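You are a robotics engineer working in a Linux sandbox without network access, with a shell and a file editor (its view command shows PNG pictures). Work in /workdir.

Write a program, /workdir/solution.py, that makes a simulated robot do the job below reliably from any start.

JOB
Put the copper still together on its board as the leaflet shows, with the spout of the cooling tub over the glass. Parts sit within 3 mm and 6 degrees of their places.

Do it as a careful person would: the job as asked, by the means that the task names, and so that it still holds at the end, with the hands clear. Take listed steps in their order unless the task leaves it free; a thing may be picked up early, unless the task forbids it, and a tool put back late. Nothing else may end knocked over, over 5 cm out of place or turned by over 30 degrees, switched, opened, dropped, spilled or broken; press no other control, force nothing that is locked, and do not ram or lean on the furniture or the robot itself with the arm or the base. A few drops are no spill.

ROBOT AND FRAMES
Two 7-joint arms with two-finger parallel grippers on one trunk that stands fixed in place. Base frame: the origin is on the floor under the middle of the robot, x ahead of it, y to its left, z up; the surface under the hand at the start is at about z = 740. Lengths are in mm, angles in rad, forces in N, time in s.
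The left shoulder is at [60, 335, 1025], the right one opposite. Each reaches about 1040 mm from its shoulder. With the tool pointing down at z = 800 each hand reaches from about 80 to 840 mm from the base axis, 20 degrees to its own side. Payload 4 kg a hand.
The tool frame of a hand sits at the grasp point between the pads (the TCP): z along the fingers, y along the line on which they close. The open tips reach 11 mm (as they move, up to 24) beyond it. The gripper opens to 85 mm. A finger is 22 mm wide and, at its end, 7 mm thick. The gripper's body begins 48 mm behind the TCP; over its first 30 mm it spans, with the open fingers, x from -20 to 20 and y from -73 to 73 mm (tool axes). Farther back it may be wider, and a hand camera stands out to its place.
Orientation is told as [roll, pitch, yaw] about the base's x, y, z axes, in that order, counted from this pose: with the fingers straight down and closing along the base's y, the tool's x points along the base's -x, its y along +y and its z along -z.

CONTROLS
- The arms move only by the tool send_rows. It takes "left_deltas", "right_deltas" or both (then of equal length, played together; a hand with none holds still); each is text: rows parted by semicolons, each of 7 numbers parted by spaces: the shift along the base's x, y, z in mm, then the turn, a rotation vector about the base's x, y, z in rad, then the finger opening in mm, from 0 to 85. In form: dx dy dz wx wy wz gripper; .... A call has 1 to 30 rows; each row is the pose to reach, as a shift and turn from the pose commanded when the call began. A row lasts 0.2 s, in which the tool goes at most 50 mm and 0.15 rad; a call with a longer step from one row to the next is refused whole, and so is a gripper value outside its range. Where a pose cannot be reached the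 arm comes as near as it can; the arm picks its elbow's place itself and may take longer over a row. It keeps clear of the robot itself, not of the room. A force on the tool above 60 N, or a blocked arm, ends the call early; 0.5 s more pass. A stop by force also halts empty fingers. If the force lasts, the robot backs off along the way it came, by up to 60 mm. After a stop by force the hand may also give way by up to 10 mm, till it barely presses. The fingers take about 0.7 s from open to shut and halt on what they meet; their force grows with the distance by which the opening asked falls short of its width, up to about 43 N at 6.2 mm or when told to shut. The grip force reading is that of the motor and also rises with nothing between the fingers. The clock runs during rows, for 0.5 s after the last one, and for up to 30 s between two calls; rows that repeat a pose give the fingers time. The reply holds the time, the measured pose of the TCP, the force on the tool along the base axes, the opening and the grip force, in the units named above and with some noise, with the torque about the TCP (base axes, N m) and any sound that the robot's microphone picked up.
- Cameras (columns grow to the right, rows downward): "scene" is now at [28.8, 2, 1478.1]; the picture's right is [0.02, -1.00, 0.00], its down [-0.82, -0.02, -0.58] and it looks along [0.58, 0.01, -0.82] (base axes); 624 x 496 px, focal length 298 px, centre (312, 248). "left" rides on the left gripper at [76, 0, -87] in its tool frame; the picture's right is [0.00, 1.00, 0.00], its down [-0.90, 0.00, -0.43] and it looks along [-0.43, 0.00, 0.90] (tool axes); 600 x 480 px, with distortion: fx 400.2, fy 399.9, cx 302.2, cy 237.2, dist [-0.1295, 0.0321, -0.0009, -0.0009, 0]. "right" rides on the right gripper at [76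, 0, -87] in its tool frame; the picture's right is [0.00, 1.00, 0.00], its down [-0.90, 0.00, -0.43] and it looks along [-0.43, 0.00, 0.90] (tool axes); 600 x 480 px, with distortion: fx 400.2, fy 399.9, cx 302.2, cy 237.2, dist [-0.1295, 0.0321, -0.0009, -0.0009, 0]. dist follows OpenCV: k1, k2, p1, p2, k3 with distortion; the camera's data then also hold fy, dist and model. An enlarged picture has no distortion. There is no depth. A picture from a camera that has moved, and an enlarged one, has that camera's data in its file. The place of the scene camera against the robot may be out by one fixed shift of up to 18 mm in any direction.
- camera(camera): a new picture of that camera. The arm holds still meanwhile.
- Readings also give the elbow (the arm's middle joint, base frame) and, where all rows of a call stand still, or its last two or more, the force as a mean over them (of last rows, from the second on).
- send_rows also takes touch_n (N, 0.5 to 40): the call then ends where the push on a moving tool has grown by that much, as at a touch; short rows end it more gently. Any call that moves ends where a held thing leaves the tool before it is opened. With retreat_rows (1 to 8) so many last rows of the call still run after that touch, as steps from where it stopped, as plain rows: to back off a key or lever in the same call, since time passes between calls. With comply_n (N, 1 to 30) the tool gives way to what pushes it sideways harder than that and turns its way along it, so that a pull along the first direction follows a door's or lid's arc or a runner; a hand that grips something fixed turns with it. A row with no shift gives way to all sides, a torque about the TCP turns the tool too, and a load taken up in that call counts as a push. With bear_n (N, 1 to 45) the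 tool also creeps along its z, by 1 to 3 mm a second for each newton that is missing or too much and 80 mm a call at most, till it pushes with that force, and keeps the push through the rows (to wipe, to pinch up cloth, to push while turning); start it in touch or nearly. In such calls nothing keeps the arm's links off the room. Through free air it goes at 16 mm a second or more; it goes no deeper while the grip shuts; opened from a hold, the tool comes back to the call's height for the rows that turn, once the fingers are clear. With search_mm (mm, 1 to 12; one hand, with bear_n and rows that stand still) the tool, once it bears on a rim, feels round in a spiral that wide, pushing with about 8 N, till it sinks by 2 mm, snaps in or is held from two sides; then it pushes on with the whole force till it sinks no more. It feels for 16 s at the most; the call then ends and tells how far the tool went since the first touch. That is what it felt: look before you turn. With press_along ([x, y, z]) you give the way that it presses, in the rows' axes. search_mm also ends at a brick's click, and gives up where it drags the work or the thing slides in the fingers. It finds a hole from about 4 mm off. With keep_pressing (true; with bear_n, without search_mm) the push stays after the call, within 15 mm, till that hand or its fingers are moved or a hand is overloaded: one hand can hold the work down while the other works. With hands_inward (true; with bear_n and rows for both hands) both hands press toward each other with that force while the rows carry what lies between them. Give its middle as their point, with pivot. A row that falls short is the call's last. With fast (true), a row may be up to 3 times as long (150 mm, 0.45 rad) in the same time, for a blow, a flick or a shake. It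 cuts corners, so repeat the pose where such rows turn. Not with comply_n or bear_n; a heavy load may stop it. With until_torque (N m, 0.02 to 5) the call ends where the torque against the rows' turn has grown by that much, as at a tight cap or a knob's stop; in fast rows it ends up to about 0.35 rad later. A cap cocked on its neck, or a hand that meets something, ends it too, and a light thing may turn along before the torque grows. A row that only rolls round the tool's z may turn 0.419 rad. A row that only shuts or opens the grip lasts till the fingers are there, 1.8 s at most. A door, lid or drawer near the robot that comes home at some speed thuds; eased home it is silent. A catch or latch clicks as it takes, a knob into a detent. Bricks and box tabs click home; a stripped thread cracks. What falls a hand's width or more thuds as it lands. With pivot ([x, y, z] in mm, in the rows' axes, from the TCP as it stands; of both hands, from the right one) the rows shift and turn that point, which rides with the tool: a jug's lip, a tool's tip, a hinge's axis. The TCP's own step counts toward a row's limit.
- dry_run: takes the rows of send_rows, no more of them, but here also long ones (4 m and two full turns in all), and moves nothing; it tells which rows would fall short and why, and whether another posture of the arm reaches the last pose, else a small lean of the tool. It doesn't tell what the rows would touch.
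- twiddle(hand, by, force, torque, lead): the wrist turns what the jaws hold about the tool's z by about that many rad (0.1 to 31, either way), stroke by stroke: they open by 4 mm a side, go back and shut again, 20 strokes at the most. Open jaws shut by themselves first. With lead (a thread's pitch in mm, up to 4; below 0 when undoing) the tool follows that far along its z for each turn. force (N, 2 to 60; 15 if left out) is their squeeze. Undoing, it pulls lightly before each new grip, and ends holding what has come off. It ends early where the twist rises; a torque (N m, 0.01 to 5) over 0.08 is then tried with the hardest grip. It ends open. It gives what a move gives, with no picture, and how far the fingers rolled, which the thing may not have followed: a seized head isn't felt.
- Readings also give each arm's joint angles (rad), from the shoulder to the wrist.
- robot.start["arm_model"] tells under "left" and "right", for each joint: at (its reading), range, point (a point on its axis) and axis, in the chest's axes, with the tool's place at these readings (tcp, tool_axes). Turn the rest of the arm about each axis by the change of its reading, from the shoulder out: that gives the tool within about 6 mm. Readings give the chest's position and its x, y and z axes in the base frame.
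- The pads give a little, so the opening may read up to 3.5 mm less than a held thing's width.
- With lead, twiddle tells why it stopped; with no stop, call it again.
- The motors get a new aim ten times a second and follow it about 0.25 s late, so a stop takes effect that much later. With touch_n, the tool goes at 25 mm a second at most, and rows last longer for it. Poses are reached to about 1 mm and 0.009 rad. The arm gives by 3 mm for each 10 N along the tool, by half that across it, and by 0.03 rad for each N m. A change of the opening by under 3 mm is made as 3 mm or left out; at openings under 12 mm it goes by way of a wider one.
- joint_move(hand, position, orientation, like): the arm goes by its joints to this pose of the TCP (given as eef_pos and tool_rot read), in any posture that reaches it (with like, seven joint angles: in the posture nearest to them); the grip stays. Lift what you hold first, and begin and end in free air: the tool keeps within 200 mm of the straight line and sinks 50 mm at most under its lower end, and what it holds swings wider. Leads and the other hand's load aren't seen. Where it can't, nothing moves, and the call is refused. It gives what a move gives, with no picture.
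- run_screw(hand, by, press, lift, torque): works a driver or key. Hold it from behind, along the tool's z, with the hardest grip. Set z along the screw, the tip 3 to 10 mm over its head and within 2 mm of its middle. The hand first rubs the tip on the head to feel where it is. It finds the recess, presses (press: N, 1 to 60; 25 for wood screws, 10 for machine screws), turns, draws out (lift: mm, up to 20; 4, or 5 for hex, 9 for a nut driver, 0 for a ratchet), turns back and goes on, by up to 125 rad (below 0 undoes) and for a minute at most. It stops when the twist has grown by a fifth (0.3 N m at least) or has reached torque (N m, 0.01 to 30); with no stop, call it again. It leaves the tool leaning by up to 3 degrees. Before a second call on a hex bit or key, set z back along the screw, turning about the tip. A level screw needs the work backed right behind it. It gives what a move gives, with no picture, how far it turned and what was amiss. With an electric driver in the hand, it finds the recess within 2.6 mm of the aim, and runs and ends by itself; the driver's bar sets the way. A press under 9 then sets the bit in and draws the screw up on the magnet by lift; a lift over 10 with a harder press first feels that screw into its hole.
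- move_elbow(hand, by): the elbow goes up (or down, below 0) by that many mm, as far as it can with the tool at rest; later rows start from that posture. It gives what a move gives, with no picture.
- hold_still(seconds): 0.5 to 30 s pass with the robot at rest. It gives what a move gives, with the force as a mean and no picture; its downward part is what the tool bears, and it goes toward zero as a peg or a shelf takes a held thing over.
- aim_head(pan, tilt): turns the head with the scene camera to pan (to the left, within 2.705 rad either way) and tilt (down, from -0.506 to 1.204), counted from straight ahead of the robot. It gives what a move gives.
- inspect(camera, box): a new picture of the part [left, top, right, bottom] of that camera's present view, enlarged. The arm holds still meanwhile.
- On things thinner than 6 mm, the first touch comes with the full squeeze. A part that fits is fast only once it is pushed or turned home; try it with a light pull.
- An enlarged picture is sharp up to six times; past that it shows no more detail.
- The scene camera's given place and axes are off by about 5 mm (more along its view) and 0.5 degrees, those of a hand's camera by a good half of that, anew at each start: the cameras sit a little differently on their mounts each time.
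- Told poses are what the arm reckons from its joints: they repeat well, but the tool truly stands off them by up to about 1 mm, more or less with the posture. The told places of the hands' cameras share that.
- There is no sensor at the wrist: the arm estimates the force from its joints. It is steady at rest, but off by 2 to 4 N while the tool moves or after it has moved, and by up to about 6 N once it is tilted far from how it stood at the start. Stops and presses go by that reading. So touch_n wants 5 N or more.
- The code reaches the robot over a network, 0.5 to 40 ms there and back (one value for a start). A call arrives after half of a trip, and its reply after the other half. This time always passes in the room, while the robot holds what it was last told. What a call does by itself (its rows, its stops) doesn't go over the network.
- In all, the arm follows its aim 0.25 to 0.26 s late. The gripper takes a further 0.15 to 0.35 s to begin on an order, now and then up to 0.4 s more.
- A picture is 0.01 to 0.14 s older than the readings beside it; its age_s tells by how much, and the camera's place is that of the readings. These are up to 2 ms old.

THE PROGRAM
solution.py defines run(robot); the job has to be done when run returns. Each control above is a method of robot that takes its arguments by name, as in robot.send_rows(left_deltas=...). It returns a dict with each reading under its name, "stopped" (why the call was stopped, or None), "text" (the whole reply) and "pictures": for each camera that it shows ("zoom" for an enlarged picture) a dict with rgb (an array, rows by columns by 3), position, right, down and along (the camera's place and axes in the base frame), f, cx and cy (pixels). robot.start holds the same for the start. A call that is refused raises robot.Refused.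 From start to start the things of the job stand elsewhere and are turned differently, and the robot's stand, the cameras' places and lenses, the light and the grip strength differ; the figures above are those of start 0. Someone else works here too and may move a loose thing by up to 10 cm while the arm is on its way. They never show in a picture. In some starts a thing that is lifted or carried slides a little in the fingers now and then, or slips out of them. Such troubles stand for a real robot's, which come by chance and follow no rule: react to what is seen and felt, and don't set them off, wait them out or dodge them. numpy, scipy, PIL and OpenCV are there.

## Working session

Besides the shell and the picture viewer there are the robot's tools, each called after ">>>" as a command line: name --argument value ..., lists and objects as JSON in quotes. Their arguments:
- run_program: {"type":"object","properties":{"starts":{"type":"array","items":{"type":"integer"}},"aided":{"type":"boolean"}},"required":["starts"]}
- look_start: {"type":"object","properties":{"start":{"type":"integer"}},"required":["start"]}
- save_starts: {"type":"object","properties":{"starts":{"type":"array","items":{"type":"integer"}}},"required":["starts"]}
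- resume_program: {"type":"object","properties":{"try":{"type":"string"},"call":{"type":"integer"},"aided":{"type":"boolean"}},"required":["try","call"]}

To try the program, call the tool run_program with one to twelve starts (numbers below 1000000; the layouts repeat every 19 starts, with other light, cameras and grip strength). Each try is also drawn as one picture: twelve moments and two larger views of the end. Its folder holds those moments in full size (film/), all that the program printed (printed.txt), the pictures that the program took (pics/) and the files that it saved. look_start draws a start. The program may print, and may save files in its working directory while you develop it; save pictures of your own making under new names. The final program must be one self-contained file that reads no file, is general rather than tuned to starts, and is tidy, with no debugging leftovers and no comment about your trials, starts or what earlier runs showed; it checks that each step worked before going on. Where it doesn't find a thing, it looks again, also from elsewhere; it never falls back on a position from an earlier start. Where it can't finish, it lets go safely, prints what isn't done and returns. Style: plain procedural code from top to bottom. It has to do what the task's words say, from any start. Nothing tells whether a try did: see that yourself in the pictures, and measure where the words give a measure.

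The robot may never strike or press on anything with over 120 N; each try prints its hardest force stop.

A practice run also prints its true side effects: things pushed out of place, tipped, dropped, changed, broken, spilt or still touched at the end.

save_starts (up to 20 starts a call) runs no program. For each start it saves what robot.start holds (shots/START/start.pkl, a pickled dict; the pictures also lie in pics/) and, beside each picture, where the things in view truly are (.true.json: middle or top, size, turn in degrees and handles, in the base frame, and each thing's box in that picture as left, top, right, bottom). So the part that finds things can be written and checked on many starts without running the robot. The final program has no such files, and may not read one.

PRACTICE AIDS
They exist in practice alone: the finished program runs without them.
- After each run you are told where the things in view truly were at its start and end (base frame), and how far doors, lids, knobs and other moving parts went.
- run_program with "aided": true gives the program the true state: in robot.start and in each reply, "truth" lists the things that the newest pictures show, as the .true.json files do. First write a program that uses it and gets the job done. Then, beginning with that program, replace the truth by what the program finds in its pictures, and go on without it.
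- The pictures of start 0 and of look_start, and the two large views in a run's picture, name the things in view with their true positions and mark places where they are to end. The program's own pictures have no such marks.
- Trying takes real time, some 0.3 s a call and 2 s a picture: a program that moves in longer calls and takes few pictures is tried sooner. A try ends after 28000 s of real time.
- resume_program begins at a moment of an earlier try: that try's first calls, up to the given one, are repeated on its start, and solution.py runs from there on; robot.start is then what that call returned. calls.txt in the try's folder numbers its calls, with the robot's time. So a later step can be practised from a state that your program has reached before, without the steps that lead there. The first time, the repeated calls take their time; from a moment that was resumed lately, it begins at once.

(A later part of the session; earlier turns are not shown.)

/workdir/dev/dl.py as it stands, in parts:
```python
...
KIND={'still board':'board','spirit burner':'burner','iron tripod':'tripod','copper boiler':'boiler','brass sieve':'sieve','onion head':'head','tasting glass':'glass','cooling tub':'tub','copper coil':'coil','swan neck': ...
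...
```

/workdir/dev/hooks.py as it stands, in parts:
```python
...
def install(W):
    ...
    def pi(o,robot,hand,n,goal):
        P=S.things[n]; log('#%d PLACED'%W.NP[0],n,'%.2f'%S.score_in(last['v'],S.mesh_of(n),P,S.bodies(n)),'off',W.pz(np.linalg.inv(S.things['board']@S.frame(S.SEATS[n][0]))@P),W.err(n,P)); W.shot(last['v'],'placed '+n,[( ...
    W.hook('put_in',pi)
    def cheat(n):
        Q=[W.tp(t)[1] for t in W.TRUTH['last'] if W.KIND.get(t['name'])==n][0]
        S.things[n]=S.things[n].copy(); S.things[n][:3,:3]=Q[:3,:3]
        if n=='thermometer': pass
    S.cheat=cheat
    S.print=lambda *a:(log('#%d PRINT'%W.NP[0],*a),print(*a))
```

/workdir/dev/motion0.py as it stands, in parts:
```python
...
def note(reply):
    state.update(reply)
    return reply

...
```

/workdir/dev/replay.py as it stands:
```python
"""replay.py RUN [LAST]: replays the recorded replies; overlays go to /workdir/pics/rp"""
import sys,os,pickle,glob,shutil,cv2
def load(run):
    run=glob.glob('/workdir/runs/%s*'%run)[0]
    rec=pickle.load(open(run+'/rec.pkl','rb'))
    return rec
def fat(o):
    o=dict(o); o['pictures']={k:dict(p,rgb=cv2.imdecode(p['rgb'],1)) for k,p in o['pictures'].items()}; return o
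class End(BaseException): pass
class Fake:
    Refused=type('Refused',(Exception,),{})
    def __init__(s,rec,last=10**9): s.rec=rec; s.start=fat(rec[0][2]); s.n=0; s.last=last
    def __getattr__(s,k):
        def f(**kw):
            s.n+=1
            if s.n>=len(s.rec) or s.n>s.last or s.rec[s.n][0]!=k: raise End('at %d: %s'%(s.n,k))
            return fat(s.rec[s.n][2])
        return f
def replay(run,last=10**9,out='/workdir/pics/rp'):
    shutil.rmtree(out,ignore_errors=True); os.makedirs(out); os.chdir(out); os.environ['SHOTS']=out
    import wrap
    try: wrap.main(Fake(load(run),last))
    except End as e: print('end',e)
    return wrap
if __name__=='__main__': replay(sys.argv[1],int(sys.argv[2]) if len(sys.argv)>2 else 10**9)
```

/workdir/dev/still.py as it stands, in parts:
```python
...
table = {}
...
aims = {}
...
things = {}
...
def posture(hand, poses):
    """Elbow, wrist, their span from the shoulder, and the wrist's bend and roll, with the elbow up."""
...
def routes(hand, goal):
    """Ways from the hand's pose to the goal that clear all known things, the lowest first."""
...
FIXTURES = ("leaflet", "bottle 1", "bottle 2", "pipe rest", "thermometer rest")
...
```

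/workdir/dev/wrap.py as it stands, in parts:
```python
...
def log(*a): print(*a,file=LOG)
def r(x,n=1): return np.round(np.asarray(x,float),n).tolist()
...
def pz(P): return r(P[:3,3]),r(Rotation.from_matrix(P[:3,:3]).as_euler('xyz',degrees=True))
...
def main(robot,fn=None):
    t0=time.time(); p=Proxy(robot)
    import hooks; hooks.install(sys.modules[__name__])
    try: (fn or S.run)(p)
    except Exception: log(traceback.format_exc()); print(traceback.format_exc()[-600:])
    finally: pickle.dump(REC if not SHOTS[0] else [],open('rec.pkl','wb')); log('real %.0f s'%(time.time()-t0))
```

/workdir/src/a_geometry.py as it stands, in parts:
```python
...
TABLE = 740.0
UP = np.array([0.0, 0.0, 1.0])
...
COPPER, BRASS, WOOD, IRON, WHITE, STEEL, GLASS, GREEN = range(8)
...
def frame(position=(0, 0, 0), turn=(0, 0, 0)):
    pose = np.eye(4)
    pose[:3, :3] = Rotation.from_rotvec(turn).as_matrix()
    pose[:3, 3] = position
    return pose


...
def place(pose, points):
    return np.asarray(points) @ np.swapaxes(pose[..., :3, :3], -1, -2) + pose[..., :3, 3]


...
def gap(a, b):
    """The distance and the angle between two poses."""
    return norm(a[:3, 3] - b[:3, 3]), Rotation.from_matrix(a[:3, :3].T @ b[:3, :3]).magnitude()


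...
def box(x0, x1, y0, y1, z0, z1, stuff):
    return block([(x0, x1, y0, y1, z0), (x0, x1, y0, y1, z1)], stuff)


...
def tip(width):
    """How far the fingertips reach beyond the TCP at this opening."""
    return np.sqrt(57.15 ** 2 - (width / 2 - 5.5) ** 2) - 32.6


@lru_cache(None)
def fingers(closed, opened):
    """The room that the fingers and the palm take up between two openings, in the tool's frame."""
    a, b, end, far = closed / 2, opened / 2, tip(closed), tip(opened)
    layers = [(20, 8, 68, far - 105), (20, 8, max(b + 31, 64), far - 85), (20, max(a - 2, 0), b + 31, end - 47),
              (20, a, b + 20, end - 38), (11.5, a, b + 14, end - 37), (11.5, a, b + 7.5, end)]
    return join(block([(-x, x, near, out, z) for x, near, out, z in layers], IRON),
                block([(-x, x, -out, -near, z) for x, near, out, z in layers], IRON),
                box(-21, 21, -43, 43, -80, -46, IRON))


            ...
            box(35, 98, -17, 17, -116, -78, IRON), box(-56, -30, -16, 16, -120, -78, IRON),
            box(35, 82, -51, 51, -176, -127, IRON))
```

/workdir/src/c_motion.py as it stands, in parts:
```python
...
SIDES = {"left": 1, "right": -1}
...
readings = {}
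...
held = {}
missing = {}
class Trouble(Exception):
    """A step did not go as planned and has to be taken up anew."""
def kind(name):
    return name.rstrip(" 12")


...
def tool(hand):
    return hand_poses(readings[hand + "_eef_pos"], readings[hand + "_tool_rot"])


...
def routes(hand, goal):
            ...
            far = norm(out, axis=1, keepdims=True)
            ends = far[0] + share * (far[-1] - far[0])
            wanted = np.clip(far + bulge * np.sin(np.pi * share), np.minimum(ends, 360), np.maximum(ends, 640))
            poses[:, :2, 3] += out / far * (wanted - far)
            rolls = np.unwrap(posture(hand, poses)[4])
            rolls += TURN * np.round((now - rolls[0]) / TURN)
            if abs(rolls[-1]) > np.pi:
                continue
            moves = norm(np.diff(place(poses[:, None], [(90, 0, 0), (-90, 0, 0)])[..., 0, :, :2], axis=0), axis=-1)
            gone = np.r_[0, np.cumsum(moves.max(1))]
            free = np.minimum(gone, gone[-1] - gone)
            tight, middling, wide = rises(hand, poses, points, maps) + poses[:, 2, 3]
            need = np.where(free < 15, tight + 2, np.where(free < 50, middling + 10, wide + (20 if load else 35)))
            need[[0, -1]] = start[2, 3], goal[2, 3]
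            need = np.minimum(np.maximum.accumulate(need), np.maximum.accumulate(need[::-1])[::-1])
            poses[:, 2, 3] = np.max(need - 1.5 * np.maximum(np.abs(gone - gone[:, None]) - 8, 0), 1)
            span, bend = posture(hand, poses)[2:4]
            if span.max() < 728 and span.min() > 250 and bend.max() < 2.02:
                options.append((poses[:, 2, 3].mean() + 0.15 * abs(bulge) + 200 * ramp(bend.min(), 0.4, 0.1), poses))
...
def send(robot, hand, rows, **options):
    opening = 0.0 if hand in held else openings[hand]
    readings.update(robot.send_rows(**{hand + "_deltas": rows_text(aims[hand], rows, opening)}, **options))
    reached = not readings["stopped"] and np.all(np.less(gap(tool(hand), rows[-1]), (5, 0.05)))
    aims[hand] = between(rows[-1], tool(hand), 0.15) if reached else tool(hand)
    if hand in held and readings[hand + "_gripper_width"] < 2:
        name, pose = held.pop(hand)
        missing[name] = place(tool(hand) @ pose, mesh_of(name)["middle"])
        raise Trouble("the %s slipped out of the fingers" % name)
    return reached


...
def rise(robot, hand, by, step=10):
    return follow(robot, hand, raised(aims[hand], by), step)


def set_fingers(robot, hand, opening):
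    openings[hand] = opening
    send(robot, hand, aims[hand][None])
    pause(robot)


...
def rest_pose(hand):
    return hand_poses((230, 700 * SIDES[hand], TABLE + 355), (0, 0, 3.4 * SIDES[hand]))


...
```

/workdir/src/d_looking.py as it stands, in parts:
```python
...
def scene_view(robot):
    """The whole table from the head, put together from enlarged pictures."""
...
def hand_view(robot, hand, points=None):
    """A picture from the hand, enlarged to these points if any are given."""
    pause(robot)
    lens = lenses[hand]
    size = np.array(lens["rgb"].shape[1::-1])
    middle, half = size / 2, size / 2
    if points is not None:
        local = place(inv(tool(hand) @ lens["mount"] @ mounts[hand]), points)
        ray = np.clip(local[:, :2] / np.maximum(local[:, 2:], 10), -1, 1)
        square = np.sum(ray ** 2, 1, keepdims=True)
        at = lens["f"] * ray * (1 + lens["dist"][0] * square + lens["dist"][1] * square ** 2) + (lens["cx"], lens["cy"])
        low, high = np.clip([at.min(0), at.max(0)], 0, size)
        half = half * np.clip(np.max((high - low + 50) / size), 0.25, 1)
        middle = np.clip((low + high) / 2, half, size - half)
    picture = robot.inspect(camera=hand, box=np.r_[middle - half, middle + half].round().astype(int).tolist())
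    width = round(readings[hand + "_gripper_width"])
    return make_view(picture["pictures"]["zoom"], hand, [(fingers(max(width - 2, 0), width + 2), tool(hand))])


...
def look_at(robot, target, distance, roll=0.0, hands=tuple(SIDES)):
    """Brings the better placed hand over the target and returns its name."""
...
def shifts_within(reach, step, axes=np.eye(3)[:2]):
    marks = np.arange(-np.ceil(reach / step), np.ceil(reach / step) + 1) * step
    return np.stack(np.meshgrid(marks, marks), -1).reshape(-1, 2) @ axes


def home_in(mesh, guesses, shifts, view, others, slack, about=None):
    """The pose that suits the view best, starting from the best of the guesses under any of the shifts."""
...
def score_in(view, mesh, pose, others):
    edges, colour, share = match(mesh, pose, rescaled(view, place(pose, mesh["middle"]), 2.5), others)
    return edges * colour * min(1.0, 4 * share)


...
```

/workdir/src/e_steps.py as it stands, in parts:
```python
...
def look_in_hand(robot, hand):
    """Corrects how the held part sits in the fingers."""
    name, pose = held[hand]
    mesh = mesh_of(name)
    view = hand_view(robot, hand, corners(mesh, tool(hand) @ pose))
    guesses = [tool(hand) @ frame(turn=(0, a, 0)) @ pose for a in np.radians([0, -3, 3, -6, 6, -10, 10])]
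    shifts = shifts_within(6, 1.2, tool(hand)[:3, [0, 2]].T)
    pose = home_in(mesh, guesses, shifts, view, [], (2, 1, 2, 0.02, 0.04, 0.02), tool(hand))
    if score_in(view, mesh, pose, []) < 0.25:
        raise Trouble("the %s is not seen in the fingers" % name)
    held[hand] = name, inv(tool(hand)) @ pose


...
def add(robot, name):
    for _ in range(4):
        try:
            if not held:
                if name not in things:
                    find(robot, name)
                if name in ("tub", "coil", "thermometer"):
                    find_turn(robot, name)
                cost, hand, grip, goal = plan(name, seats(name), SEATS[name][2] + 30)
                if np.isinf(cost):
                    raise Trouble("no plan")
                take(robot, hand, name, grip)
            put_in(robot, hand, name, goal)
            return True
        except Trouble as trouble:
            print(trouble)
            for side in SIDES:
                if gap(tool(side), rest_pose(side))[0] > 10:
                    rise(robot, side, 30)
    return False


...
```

```bash
cd /workdir; echo 38; awk '/PLAN coil/{p=1} p' runs/016_start38/log.txt | cut -c1-170 | grep -v pause | grep -E '^#|touch' | head -24; echo 39; grep -A4 'PLAN tripod 1' runs/016_start39/log.txt | cut -c1-250| head -5; grep 'PLAN burner' runs/016_start39/log.txt;  echo 42;  grep -A6 'PLAN tripod 1' runs/016_start42/log.txt | cut -c1-250| head -7; echo 43; awk '/PLAN burner/{p=1} p' runs/016_start43/log.txt | cut -c1-200 | grep -v pause | head -30
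```

```text
38
#336 PLAN coil right cost 0.2 lean 0.00 roll [0.9, -0.3] span [501.0, 615.0]
#340 track coil right True 0.61 ([540.6, -289.3, 740.0], [0.0, 0.0, -62.6]) ([-1.4, -2.3, -0.0], 0.0)
  #342 r 9 rows [-0.1, 0.0, -42.7] {'touch_n': 8}-> [539.9, -288.7, 849.5] [-0.0, 0.0, -2.14] w41.9 F[-2.0, -1.0, 0.0] 
#344 track coil right True 0.60 ([540.5, -289.2, 740.0], [0.0, 0.0, -63.0]) ([-1.5, -2.2, -0.0], -0.0)
#351 inhand coil 0.71 change ([0.6, 0.1, -1.0], [0.1, 0.2, -0.0]) pose ([540.3, -288.9, 760.7], [0.1, 0.2, -63.0]) ([-0.7, -0.9, 0.7], 0.0)
#356 inhand coil 0.59 change ([0.2, 0.4, -0.6], [-0.1, -0.1, -0.0]) pose ([492.8, 47.8, 906.1], [-0.1, -0.0, -92.9]) ([-0.2, -1.2, 2.1], 0.0)
#358 still 0.63 change ([0.0, -0.1, 0.0], [0.0, -0.0, -0.0]) ([-0.9, -1.1, -0.0], -0.0)
  #362 r 19 rows [-0.0, 0.0, -74.9] {'touch_n': 12}-> [491.8, 48.6, 926.0] [0.0, -0.0, -2.68] w24.1 F[0.0, -0.0, 2.0] 
#368 PLACED coil 0.34 off ([-0.2, 0.2, 0.3], [0.1, 0.1, 0.3]) ([-0.7, -0.9, 1.0], 1.0)
#368 PLAN neck left cost 0.2 lean -0.10 roll [-0.6, -1.1] span [499.0, 570.0]
#377 track neck left True 0.72 ([377.2, -0.1, 748.0], [-0.0, -0.0, -89.7]) ([0.2, 1.9, -0.0], -1.0)
  #379 l 14 rows [0.0, -0.1, -65.4] {'touch_n': 8}-> [377.1, -0.1, 833.8] [0.0, -0.1, 1.57] w29.0 F[-2.0, 0.0, 0.0] 
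#381 track neck left True 0.74 ([377.5, -1.3, 748.0], [-0.0, -0.0, -89.7]) ([0.5, 0.7, -0.0], -1.0)
#388 inhand neck 0.81 change ([-0.9, -0.5, -1.9], [-0.5, 0.5, 0.4]) pose ([377.2, -2.4, 769.0], [-0.5, -0.5, -89.5]) ([0.2, -0.4, 2.0], -0.0)
#393 inhand neck 0.59 change ([-0.8, -0.5, -2.7], [0.1, 1.3, 0.4]) pose ([496.2, 121.1, 943.1], [-0.2, -1.3, -93.2]) ([0.2, -0.9, 5.1], -0.0)
#395 still 0.50 change ([-1.3, -0.2, 0.0], [-0.0, -0.0, -0.1]) ([-1.0, 0.2, -0.0], -0.0)
  #399 l 9 rows [-0.0, 0.1, -17.8] {'touch_n': 12}-> [495.5, 123.5, 992.5] [-0.01, -0.12, 1.53] w11.6 F[0.0, 2.0, 9.0] 
#399 PRINT the neck did not go in
#405 inhand neck 0.55 change ([0.4, -0.2, -1.3], [-0.2, -0.1, 0.0]) pose ([496.2, 122.1, 941.2], [0.0, 0.1, -93.2]) ([1.2, 0.1, 6.2], -0.0)
#407 still 0.53 change ([0.1, -0.1, -0.0], [-0.0, 0.0, 0.0]) ([-1.1, 0.1, -0.0], -0.0)
  #411 l 9 rows [0.0, 0.0, -17.7] {'touch_n': 12}-> [495.5, 123.4, 992.6] [-0.02, -0.12, 1.52] w11.6 F[-0.0, -0.0, 10.0] 
#411 PRINT the neck did not go in
#417 inhand neck 0.45 change ([1.4, 0.1, -1.5], [0.3, -4.6, 0.2]) pose ([497.5, 128.3, 941.7], [0.3, 4.8, -93.4]) ([1.5, 5.3, 7.7], -0.0)
#419 still 0.51 change ([0.2, -0.1, -0.0], [0.0, 0.0, 0.1]) ([-1.2, -0.1, -0.0], -0.0)
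39
#88 PLAN tripod 1 right cost 0.3 lean 0.15 roll [-1.5, -0.7] span [658.0, 659.0]
#88 PRINT no way for the left hand
  #89 l 4 rows [0.0, 0.0, 30.0] -> [708.5, -37.0, 874.3] [0.0, 0.3, -3.1] w55.6 F[-0.0, 2.0, 0.0] 
#89 PLAN tripod 1 right cost 0.3 lean 0.15 roll [-1.5, -0.7] span [658.0, 659.0]
#89 PRINT no way for the left hand
#53 PLAN burner left cost 1.8 lean 0.30 roll [1.9, 0.7] span [415.0, 676.0]
42
#91 PLAN tripod 1 right cost 0.1 lean -0.00 roll [-0.9, -0.2] span [661.0, 597.0]
  #93 l 5 rows [0.0, 0.0, 161.1] -> [469.2, 103.9, 1005.4] [0.0, -0.15, 2.64] w55.1 F[1.0, -0.0, -1.0] 
  #94 l 18 rows [-239.6, 596.5, 89.8] -> [230.7, 699.3, 1094.5] [-0.0, 0.0, -2.88] w55.1 F[1.0, -2.0, 2.0] 
#94 PRINT no way for the right hand
#94 PLAN tripod 1 right cost 0.1 lean -0.00 roll [-0.9, -0.2] span [661.0, 597.0]
#94 PRINT no way for the right hand
#94 PLAN tripod 1 right cost 0.1 lean -0.00 roll [-0.9, -0.2] span [661.0, 597.0]
43
#54 PLAN burner right cost 0.6 lean 0.15 roll [0.1, 0.2] span [679.0, 611.0]
  #56 r 18 rows [-131.5, 294.1, -93.2] -> [321.4, 338.6, 823.9] [0.0, 0.15, -1.83] w64.5 F[1.0, -2.0, 1.0] 
#58 track burner right True 0.74 ([329.3, 341.9, 740.0], [0.0, -0.0, -0.1]) ([0.3, -0.1, -0.0], -4.0)
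  #59 r 1 rows [7.8, 2.2, 0.1] -> [328.9, 340.5, 823.6] [-0.0, 0.15, -1.84] w64.5 F[-0.0, -0.0, 1.0] 
  #60 r 11 rows [0.0, 0.0, -51.9] {'touch_n': 8}-> [328.5, 341.2, 772.3] [0.0, 0.15, -1.83] w63.9 F[-1.0, -0.0, -0.0] 
#62 track burner right True 0.77 ([328.8, 341.9, 740.0], [0.0, -0.0, -0.1]) ([-0.2, -0.1, 0.0], -4.0)
  #63 r 1 rows [-0.4, -0.1, -0.0] -> [328.6, 341.1, 772.2] [0.0, 0.15, -1.83] w63.9 F[-1.0, -0.0, -0.0] 
  #65 r 1 rows [0.0, 0.0, 0.0] -> [328.6, 341.1, 772.4] [0.0, 0.15, -1.83] w45.9 F[-1.0, -1.0, -0.0] 
  #67 r 5 rows [0.0, 0.0, 20.0] -> [328.4, 341.2, 792.5] [0.0, 0.15, -1.83] w45.9 F[-0.0, -0.0, -3.0] 
#69 inhand burner 0.70 change ([0.5, -0.4, 0.0], [-0.3, 0.2, 0.0]) pose ([328.8, 342.4, 760.0], [0.1, -0.4, -0.2]) ([0.8, 0.4, -0.0], -4.0)
  #71 r 1 rows [0.0, 0.0, 7.6] -> [328.2, 340.4, 800.0] [0.0, 0.15, -1.83] w45.9 F[-0.0, 0.0, -1.0] 
  #72 r 9 rows [139.1, -167.0, 16.2] -> [467.8, 173.6, 817.4] [-0.01, 0.15, -2.05] w32.9 F[-2.0, 1.0, 1.0] stopped in row 9 (right hand): the held thing left the tool; the commanded pose is now the me
#72 PRINT the right hand was stopped on its way
  #73 r 4 rows [0.0, 0.0, 30.0] -> [467.4, 173.0, 847.1] [-0.01, 0.15, -2.05] w6.8 F[-0.0, -2.0, -0.0] 
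  #75 r 1 rows [-0.2, 0.3, 0.0] -> [467.7, 174.3, 847.8] [-0.01, 0.15, -2.04] w6.8 F[0.0, -2.0, 0.0] 
  #76 r 2 rows [-0.0, -0.1, -31.3] -> [467.3, 174.2, 817.9] [-0.01, 0.15, -2.04] w6.8 F[-1.0, -2.0, 3.0] 
#78 inhand burner 0.28 change ([9.3, -0.5, 5.8], [-0.4, -4.4, -0.2]) pose ([470.7, 182.5, 781.3], [-4.3, 0.9, -12.1]) ([1.7, -0.5, 25.3], 1.0)
#80 still 0.54 change ([0.8, 2.6, 0.0], [0.0, 0.0, -0.0]) ([2.8, -0.3, 0.0], 2.0)
  #81 r 3 rows [-1.5, -10.2, -4.7] -> [466.8, 166.2, 817.1] [-0.01, 0.24, -2.05] w6.8 F[-1.0, 2.0, 8.0] 
  #82 r 2 rows [-0.8, -2.5, -13.4] -> [467.0, 168.3, 815.6] [-0.01, 0.24, -2.05] w6.8 F[-2.0, 3.0, 22.0] 
  #84 r 12 rows [-1.0, -4.6, -23.4] {'touch_n': 12}-> [467.1, 168.0, 814.6] [-0.02, 0.24, -2.05] w6.8 F[-1.0, -1.0, 0.0] stopped in row 6 (right hand): the force on the tool changed by as much as was 
#84 PRINT the burner did not go in
  #85 r 4 rows [0.0, 0.0, 30.0] -> [467.5, 168.5, 844.8] [-0.02, 0.24, -2.05] w6.8 F[2.0, -1.0, -2.0] 
  #87 r 1 rows [-3.8, -3.7, 0.0] -> [463.8, 165.2, 844.7] [-0.02, 0.22, -2.05] w6.8 F[2.0, 0.0, -1.0] 
  #88 r 1 rows [-0.1, -0.1, -24.9] -> [463.4, 164.6, 820.3] [-0.02, 0.22, -2.05] w6.8 F[0.0, -1.0, -2.0] 
#90 inhand burner 0.30 change ([3.3, 0.4, 9.1], [-0.5, -4.1, 0.1]) pose ([470.0, 177.8, 775.3], [-4.1, 0.8, -12.6]) ([3.0, 3.8, 12.3], 2.0)
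#92 still 0.68 change ([-0.0, -0.3, -0.0], [0.0, 0.0, -0.0]) ([2.6, -0.3, 0.0], 2.0)
  #93 r 3 rows [-0.4, -5.8, -0.3] -> [462.8, 159.0, 819.2] [-0.02, 0.3, -2.06] w6.8 F[1.0, -0.0, -1.0] 
  #94 r 1 rows [0.0, -0.1, -8.0] -> [464.4, 159.6, 814.9] [-0.02, 0.3, -2.06] w6.8 F[1.0, -0.0, 3.0] 
  #96 r 7 rows [-0.2, -0.1, -12.0] {'touch_n': 12}-> [465.2, 162.7, 813.5] [-0.02, 0.31, -2.05] w6.8 F[0.0, -1.0, 1.0] stopped in row 7 (right hand): the force on the tool changed by as much as was as
```

```bash
cd /workdir; awk '/PLAN head/{p=1} p' runs/016_start40/log.txt | cut -c1-230 | grep -v pause | head -24; grep -B8 'PRINT the tripod 1 is not' runs/016_start41/log.txt | cut -c1-200; grep -A9 'PRINT the tripod 1 is not' runs/016_start41/log.txt | cut -c1-200 | grep '^#'
```

```text
#221 PLAN head left cost 0.0 lean 0.00 roll [1.0, 1.0] span [467.0, 504.0]
  #223 r 3 rows [0.0, 0.0, 92.0] -> [394.9, 52.6, 1064.7] [-0.0, 0.0, -3.09] w22.8 F[-2.0, -1.0, -2.0] 
  #224 r 11 rows [24.8, -399.9, 22.1] -> [419.5, -346.2, 1086.5] [0.0, 0.0, 3.04] w22.8 F[0.0, -1.0, -2.0] 
  #225 r 11 rows [-189.6, -352.9, 8.0] -> [229.1, -699.7, 1094.6] [-0.0, -0.0, 2.88] w22.8 F[0.0, -3.0, -2.0] 
  #227 l 15 rows [274.2, -458.9, -59.8] -> [504.0, 242.4, 1034.9] [-0.0, 0.0, -2.35] w42.0 F[2.0, -0.0, 0.0] 
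  #228 l 5 rows [0.1, -0.2, -171.9] -> [504.1, 240.5, 863.2] [-0.0, 0.0, -2.35] w42.0 F[0.0, -0.0, -1.0] 
#230 track head left True 0.74 ([508.6, 237.9, 740.0], [0.0, -0.0, 0.3]) ([-0.4, -0.1, -0.0], -14.0)
  #231 l 1 rows [4.2, -3.0, -0.0] -> [508.8, 238.1, 863.6] [-0.0, 0.0, -2.35] w42.0 F[1.0, 1.0, -1.0] 
  #232 l 8 rows [-0.0, -0.0, -39.6] {'touch_n': 8}-> [508.6, 238.7, 823.2] [-0.0, 0.0, -2.35] w42.0 F[2.0, 3.0, 1.0] 
#234 track head left True 0.74 ([508.8, 237.9, 740.0], [0.0, -0.0, 0.3]) ([-0.2, -0.1, -0.0], -14.0)
  #235 l 1 rows [0.2, -0.2, 0.1] -> [508.3, 237.6, 823.6] [0.0, -0.0, -2.36] w42.0 F[1.0, 1.0, 0.0] 
  #237 l 1 rows [0.0, 0.0, 0.0] -> [508.5, 237.9, 823.7] [0.0, -0.0, -2.36] w24.0 F[0.0, 1.0, 1.0] 
  #239 l 5 rows [0.0, 0.0, 20.0] -> [509.0, 237.7, 842.5] [0.0, -0.0, -2.36] w24.0 F[1.0, 3.0, 0.0] 
#241 inhand head 0.70 change ([-0.6, -0.9, -0.4], [-0.0, 0.2, 0.0]) pose ([508.4, 238.0, 759.5], [0.1, -0.1, 0.2]) ([-0.6, 0.0, 0.5], -14.0)
  #243 l 5 rows [0.0, 0.0, 110.4] -> [508.5, 238.2, 953.6] [0.0, -0.0, -2.36] w0.0 F[0.0, 2.0, -2.0] stopped in row 5 (left hand): the held thing left the tool; the commanded pose is now the measured one heard: thud
#243 PRINT the head slipped out of the fingers
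  #244 l 4 rows [0.0, 0.0, 30.0] -> [508.3, 238.5, 983.8] [0.0, -0.0, -2.36] w24.0 F[2.0, -1.0, -1.0] 
  #246 l 8 rows [49.0, -13.0, 48.4] -> [557.8, 225.5, 1032.0] [-0.01, -0.0, 2.88] w24.0 F[2.0, 1.0, -1.0] 
#248 seek head left False 0.21 
  #250 l 16 rows [-63.1, 62.8, -0.0] -> [494.2, 287.2, 1031.9] [0.0, -0.0, -1.31] w24.0 F[2.0, 0.0, -1.0] 
#252 seek head left False 0.23 
  #254 l 14 rows [-264.4, 412.0, 63.0] -> [229.8, 700.3, 1095.0] [0.0, 0.0, -2.88] w24.0 F[0.0, -1.0, -2.0] 
#261 seek head scene True 0.39 ([563.2, 281.6, 740.0], [0.0, -0.0, -0.3])
#261 PLAN head left cost 0.0 lean -0.00 roll [-0.7, -0.8] span [517.0, 504.0]
  #88 pause ([487.2, -93.3, 789.3], 55.2, [1.1, 0.0, 0.0])
  #89 l 6 rows [0.0, 0.0, 55.0] -> [487.3, -92.7, 844.8] [0.0, -0.15, 2.45] w55.2 F[0.0, -1.0, -2.0] 
  #90 pause ([487.1, -92.7, 844.3], 55.2, [0.7, -1.0, -2.3])
#91 PLACED burner 0.66 off ([-1.0, -0.7, 0.1], [0.1, -0.5, -165.0]) ([1.2, -0.3, 0.1], -159.0)
#91 PLAN tripod 1 left cost 0.1 lean -0.00 roll [-1.1, -1.5] span [643.0, 568.0]
  #93 l 12 rows [-198.9, -166.9, -1.4] -> [288.6, -261.0, 843.0] [-0.0, -0.0, 0.86] w26.4 F[1.0, 0.0, 0.0] 
  #94 pause ([288.6, -260.6, 842.5], 26.4, [0.2, 0.1, 0.5])
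#95 track tripod 1 left False 0.00 ([322.8, -289.4, 740.0], [0.0, -0.0, 64.6]) ([-16.8, 64.3, -0.0], -120.0)
#95 PRINT the tripod 1 is not where it was
#95 PRINT the tripod 1 is not where it was
#101 seek tripod 1 left True 0.62 ([340.5, -354.3, 740.0], [-0.0, -0.0, 64.3])
#101 PLAN tripod 1 right cost 0.3 lean -0.15 roll [0.0, -0.5] span [337.0, 513.0]
```

```bash
cd /workdir/dev; export OMP_NUM_THREADS=1; time python replay.py 016_start38 420 | tail -1; ls /workdir/pics/rp | tail -22 | tr '\n' ' '; cat ../mont.py | head -20; grep -n "def mont" -A12 rect.py
```

```text
end at 421: send_rows
0315_inhand_tub.png 0320_inhand_tub.png 0322_still.png 0332_placed_tub.png 0336_track_coil.png 0340_track_coil.png 0344_track_coil.png 0351_inhand_coil.png 0356_inhand_coil.png 0358_still.png 0368_placed_coil.png 0377_track_neck.png 0381_track_neck.png 0388_inhand_neck.png 0393_inhand_neck.png 0395_still.png 0405_inhand_neck.png 0407_still.png 0417_inhand_neck.png 0419_still.png log.txt rec.pkl import sys
from PIL import Image
# usage: mont.py out cols scale files...
out=sys.argv[1]; cols=int(sys.argv[2]); sc=float(sys.argv[3]); fs=sys.argv[4:]
ims=[Image.open(f).convert('RGB') for f in fs]
ims=[i.resize((int(i.width*sc),int(i.height*sc)),Image.LANCZOS) for i in ims]
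w=max(i.width for i in ims); h=max(i.height for i in ims)
W=Image.new('RGB',(w*cols,h*((len(ims)+cols-1)//cols)))
for k,i in enumerate(ims): W.paste(i,(w*(k%cols),h*(k//cols)))
W.save(out)
23:def mont(ims,cols,out):
24-    w=max(i.shape[1] for i in ims);h=max(i.shape[0] for i in ims)
25-    W=np.zeros((h*((len(ims)+cols-1)//cols),w*cols,3),np.uint8)
26-    for k,i in enumerate(ims): W[h*(k//cols):h*(k//cols)+i.shape[0],w*(k%cols):w*(k%cols)+i.shape[1]]=i
27-    cv2.imwrite(out,W[:,:,::-1])
real	0m31.513s
user	0m30.480s
sys	0m1.247s
```

```bash
cd /workdir/pics/rp; python /workdir/mont.py ../m.png 3 0.9 0377* 0381* 0388* 0393* 0395* 0405*
```

```text
(no output)
```

View /workdir/pics/m.png

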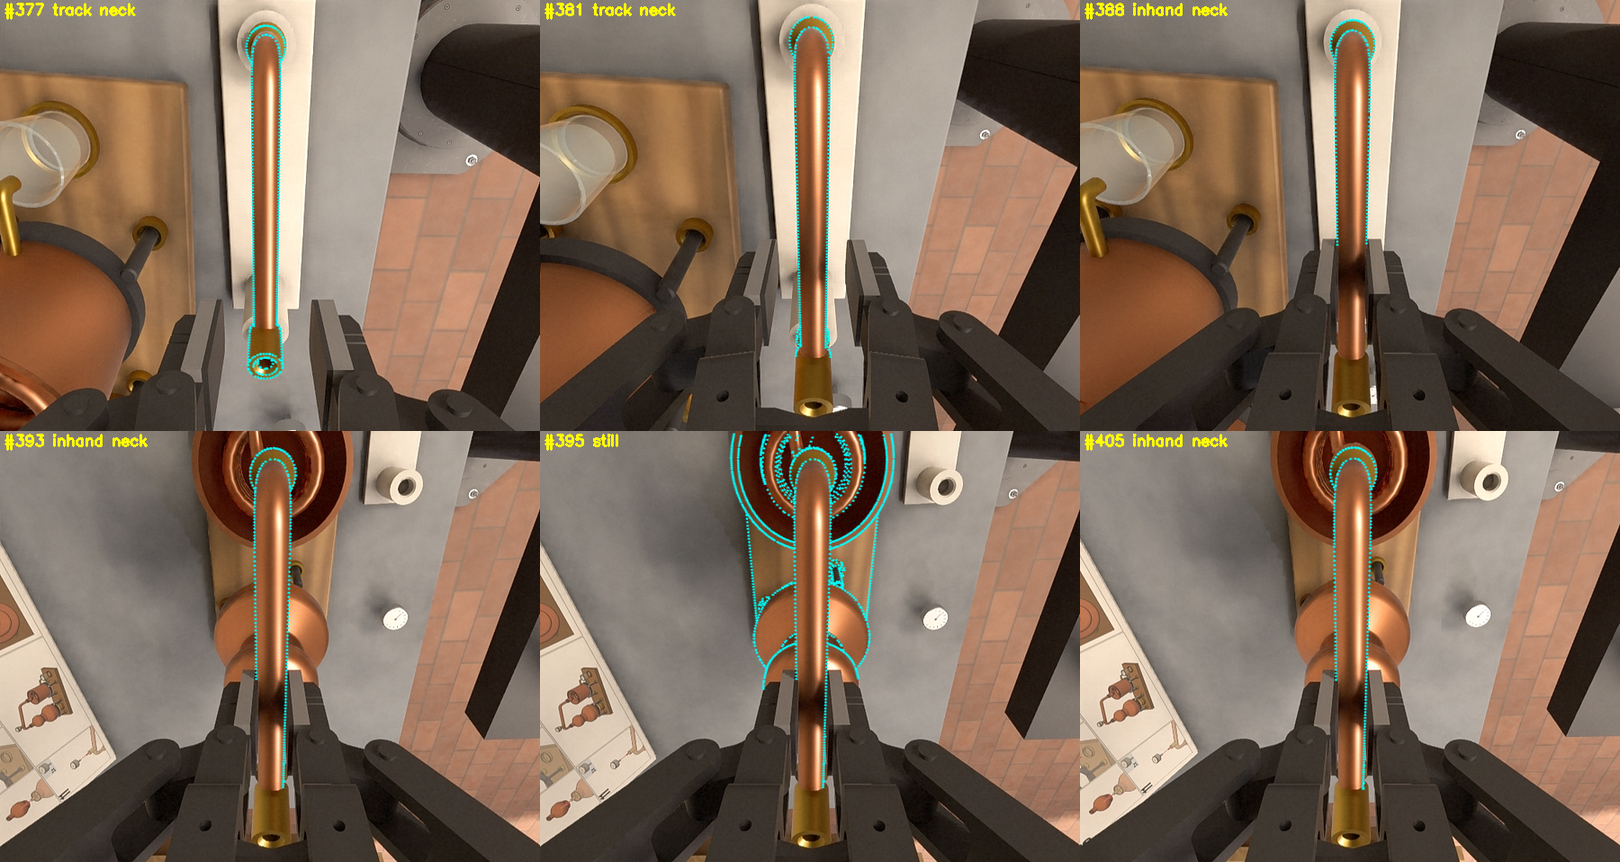

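```bash
cd /workdir/dev; export OMP_NUM_THREADS=1; cat > t6.py <<'E'
import sys,replay,numpy as np
run,last=sys.argv[1],int(sys.argv[2])
import os; os.makedirs('/workdir/pics/rp',exist_ok=True); os.chdir('/workdir/pics/rp')
import still as S, pickle,copy
calls=[]
f=S.routes
def g(hand,goal):
    calls.append(pickle.dumps((hand,goal,{k:getattr(S,k) for k in('readings','aims','openings','things','held','table')})))
    return f(hand,goal)
S.routes=g
replay.replay(run,last)
open('/workdir/dev/route_%s.pkl'%run,'wb').write(calls[-1])
E
(python t6.py 016_start39 88; python t6.py 016_start42 94; python t6.py 016_start40 242) 2>&1 | grep -v "^no way" | tail; cat > t7.py <<'E'
from dl import *
for run in ('016_start39','016_start42','016_start40'):
    hand,goal,st=pickle.load(open('/workdir/dev/route_%s.pkl'%run,'rb'))
    for k,v in st.items(): getattr(S,k).clear(); getattr(S,k).update(v)
    print(run,hand,aims[hand][:3,3],goal[:3,3],table['pose'][:3,3],table['half'],{k:tuple(v[:2,3].round().tolist()) for k,v in things.items() if k in FIXTURES})
    f=S.rises
    def g(h,poses,pts,maps):
        o=f(h,poses,pts,maps); o2=f(h,poses,pts[:1]*0+[0,0,-300],maps)
        if not g.n:
            print(' need',(o[2]+poses[:,2,3])[::6].round()); print(' arm ',(o2[2]+poses[:,2,3])[::6].round()); print(' span',posture(h,poses)[2][::6].round())
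        g.n+=1
        return o
    g.n=0; S.rises=g
    R=S.routes(hand,goal); S.rises=f
    print(len(R),R[0][::6,2,3].round() if R else '')
E
python t7.py
```

```text
end at 89: send_rows
not done tripod 1
end at 243: send_rows
016_start39 left [709.01 -36.93 844.78] [ 230.  700. 1095.] [694.  42. 740.] [646. 364.] {'leaflet': (945.0, 356.0), 'bottle 1': (998.0, -374.0), 'bottle 2': (957.0, -481.0), 'pipe rest': (431.0, 55.0), 'thermometer rest': (429.0, -112.0)}
 need [816. 805. 784. 795. 836. 836. 815. 815. 770. 789. 808. 865. 960. 960.]
 arm  [769. 773. 763. 766. 748. 729. 732. 751. 770. 789. 808. 826. 845. 864.]
 span [683. 634. 588. 546. 509. 478. 454. 443. 454. 467. 479. 492. 505. 540.]
0 
016_start42 right [ 230.08 -699.91 1095.08] [372.74 240.99 843.03] [598.81  -4.53 740.  ] [357.88 642.47] {'leaflet': (769.0, 317.0), 'bottle 1': (876.0, -420.0), 'bottle 2': (848.0, -531.0), 'pipe rest': (324.0, -7.0), 'thermometer rest': (329.0, -160.0)}
 need [964. 898. 832. 813. 795. 818. 818. 782. 837. 845. 872. 872. 802. 818.]
 arm  [870. 851. 832. 813. 795. 776. 757. 738. 719. 700. 681. 662. 643. 624.]
 span [553. 510. 496. 484. 471. 459. 448. 437. 426. 433. 479. 531. 587. 647.]
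0 
016_start40 left [508.73 237.81 843.5 ] [395.29  52.18 993.83] [558. -64. 740.] [656. 368.] {'leaflet': (689.0, 351.0), 'bottle 1': (849.0, -471.0), 'bottle 2': (820.0, -583.0), 'pipe rest': (255.0, -76.0), 'thermometer rest': (282.0, -211.0)}
 need [823. 823. 823. 823. 823. 841. 841. 928. 955. 974. 994. 995. 995. 995.]
 arm  [619. 630. 641. 653. 664. 675. 686. 698. 709. 720. 731. 743. 754. 765.]
 span [477. 475. 474. 474. 475. 477. 479. 482. 486. 491. 497. 503. 510. 517.]
6 [954. 959. 964. 968. 973. 978. 983. 988. 993. 997. 997. 997. 997. 997.]
```

```bash
cd /workdir; python - <<'E'
s=open('src/c_motion.py').read()
s=s.replace('''            moves = norm(np.diff(place(poses[:, None], [(90, 0, 0), (-90, 0, 0)])[..., 0, :, :2], axis=0), axis=-1)
            gone = np.r_[0, np.cumsum(moves.max(1))]
''','''            moves = norm(np.diff(poses[:, :2] @ np.array([(90, 0, 0, 1), (-90, 0, 0, 1)]).T, axis=0), axis=1)
            gone = np.r_[0, np.cumsum(moves.max(1))]
''')
s=s.replace('''    if hand in held and readings[hand + "_gripper_width"] < 2:
''','''    if hand in held and ("left the tool" in (readings["stopped"] or "") or readings[hand + "_gripper_width"] < 2):
''')
open('src/c_motion.py','w').write(s)
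s=open('src/a_geometry.py').read()
s=s.replace('''@lru_cache(None)
def fingers(closed, opened):
    """The room that the fingers and the palm take up between two openings, in the tool's frame."""
    a, b, end, far = closed / 2, opened / 2, tip(closed), tip(opened)
    layers = [(20, 8, 68, far - 105), (20, 8, max(b + 31, 64), far - 85), (20, max(a - 2, 0), b + 31, end - 47),
''','''@lru_cache(None)
def fingers(closed, opened):
    """The room that the fingers take up between two openings, in the tool's frame."""
    a, b, end, far = closed / 2, opened / 2, tip(closed), tip(opened)
    layers = [(20, 8, 68, far - 105), (20, 8, max(b + 31, 64), far - 85), (20, a, b + 31, end - 47),
''')
s=s.replace('''for x, near, out, z in layers], IRON),
                box(-21, 21, -43, 43, -80, -46, IRON))
''','''for x, near, out, z in layers], IRON))
''')
s=s.replace('''            box(35, 82, -51, 51, -176, -127, IRON))''','''            box(35, 82, -51, 51, -176, -127, IRON), box(-21, 21, -43, 43, -80, -46, IRON))''')
open('src/a_geometry.py','w').write(s)
s=open('src/d_looking.py').read()
s=s.replace("fingers(max(width - 2, 0), width + 2)","fingers(max(width - 1, 0), width + 2)")
open('src/d_looking.py','w').write(s)
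s=open('src/e_steps.py').read()
s=s.replace('''    pose = home_in(mesh, guesses, shifts, view, [], (2, 1, 2, 0.02, 0.04, 0.02), tool(hand))
    if score_in(view, mesh, pose, []) < 0.25:
        raise Trouble("the %s is not seen in the fingers" % name)
    held[hand] = name, inv(tool(hand)) @ pose
''','''    firm = home_in(mesh, guesses[:1], shifts_within(0, 1), view, [], (0.3, 0.7, 0.15, 0.01, 0.002, 0.015), tool(hand))
    slid = home_in(mesh, guesses, shifts, view, [], (2, 0.7, 2, 0.01, 0.04, 0.015), tool(hand))
    scores = [score_in(view, mesh, pose, []) for pose in (firm, slid)]
    note("hand", name, scores, tool(hand), guesses[0], firm, slid)
    if max(scores) < 0.25:
        raise Trouble("the %s is not seen in the fingers" % name)
    held[hand] = name, inv(tool(hand)) @ (slid if scores[1] > 1.12 * scores[0] else firm)
''')
s=s.replace('''            print(trouble)
''','''            print(trouble)
            if "slipped" in str(trouble):
                after_drop(robot, name)
                return False
''')
s+='''

def after_drop(robot, name):
    for side in SIDES:
        if gap(tool(side), rest_pose(side))[0] > 10:
            set_fingers(robot, side, 80)
            rise(robot, side, 40)
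    last = missing[name] * (1, 1, 0) + (TABLE + 40) * UP
    for roll in (0, 2, -2):
        hand_view(robot, look_at(robot, last, 400, roll))
    scene_view(robot)
    note("drop", name)
'''
open('src/e_steps.py','w').write(s)
s=open('dev/hooks.py').read()
s=s.replace("    S.print=lambda *a:(log('#%d PRINT'%W.NP[0],*a),print(*a))\n","    S.print=lambda *a:log('#%d PRINT'%W.NP[0],*a)\n")
s+='''    def note(what,n,*a):
        inv=np.linalg.inv
        if what=='hand':
            sc,T,g,f,s=a
            c=[t for t in W.TRUTH.get('last',[]) if W.KIND.get(t['name'])==S.kind(n)]
            c=min(c,key=lambda t:np.linalg.norm(T[:3,3]-t['centre'])) if c else None
            log('   hand',r(sc,2),'slid',W.pz(inv(T)@s@inv(g)@T),'true',c and (r(S.place(inv(T),c['centre'])),c['foot_top_z'][1]-c['foot_top_z'][0]))
        if what=='drop':
            log('DROP',n,r(S.missing[n]),[t for t in W.TRUTH['last'] if W.KIND.get(t['name'])==S.kind(n)])
    S.note=note
'''
open('dev/hooks.py','w').write(s)
s=open('dev/wrap.py').read()
s=s.replace("; print(traceback.format_exc()[-600:])","; print(traceback.format_exc()[-150:])")
open('dev/wrap.py','w').write(s)
E
dev/mk.sh; cd dev; python t7.py | grep -v "need\|arm\|span"
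```

```text
016_start39 left [709.01 -36.93 844.78] [ 230.  700. 1095.] [694.  42. 740.] [646. 364.] {'leaflet': (945.0, 356.0), 'bottle 1': (998.0, -374.0), 'bottle 2': (957.0, -481.0), 'pipe rest': (431.0, 55.0), 'thermometer rest': (429.0, -112.0)}
6 [ 845.  847.  847.  847.  871.  871.  871.  871.  871.  871.  871.  939.  995. 1073.]
016_start42 right [ 230.08 -699.91 1095.08] [372.74 240.99 843.03] [598.81  -4.53 740.  ] [357.88 642.47] {'leaflet': (769.0, 317.0), 'bottle 1': (876.0, -420.0), 'bottle 2': (848.0, -531.0), 'pipe rest': (324.0, -7.0), 'thermometer rest': (329.0, -160.0)}
6 [1095. 1026.  931.  853.  853.  853.  853.  852.  852.  852.  852.  852.  852.  843.]
016_start40 left [508.73 237.81 843.5 ] [395.29  52.18 993.83] [558. -64. 740.] [656. 368.] {'leaflet': (689.0, 351.0), 'bottle 1': (849.0, -471.0), 'bottle 2': (820.0, -583.0), 'pipe rest': (255.0, -76.0), 'thermometer rest': (282.0, -211.0)}
6 [ 843.  843.  843.  843.  843.  855.  886.  917.  948.  980.  996. 1015. 1005. 1000.]
```

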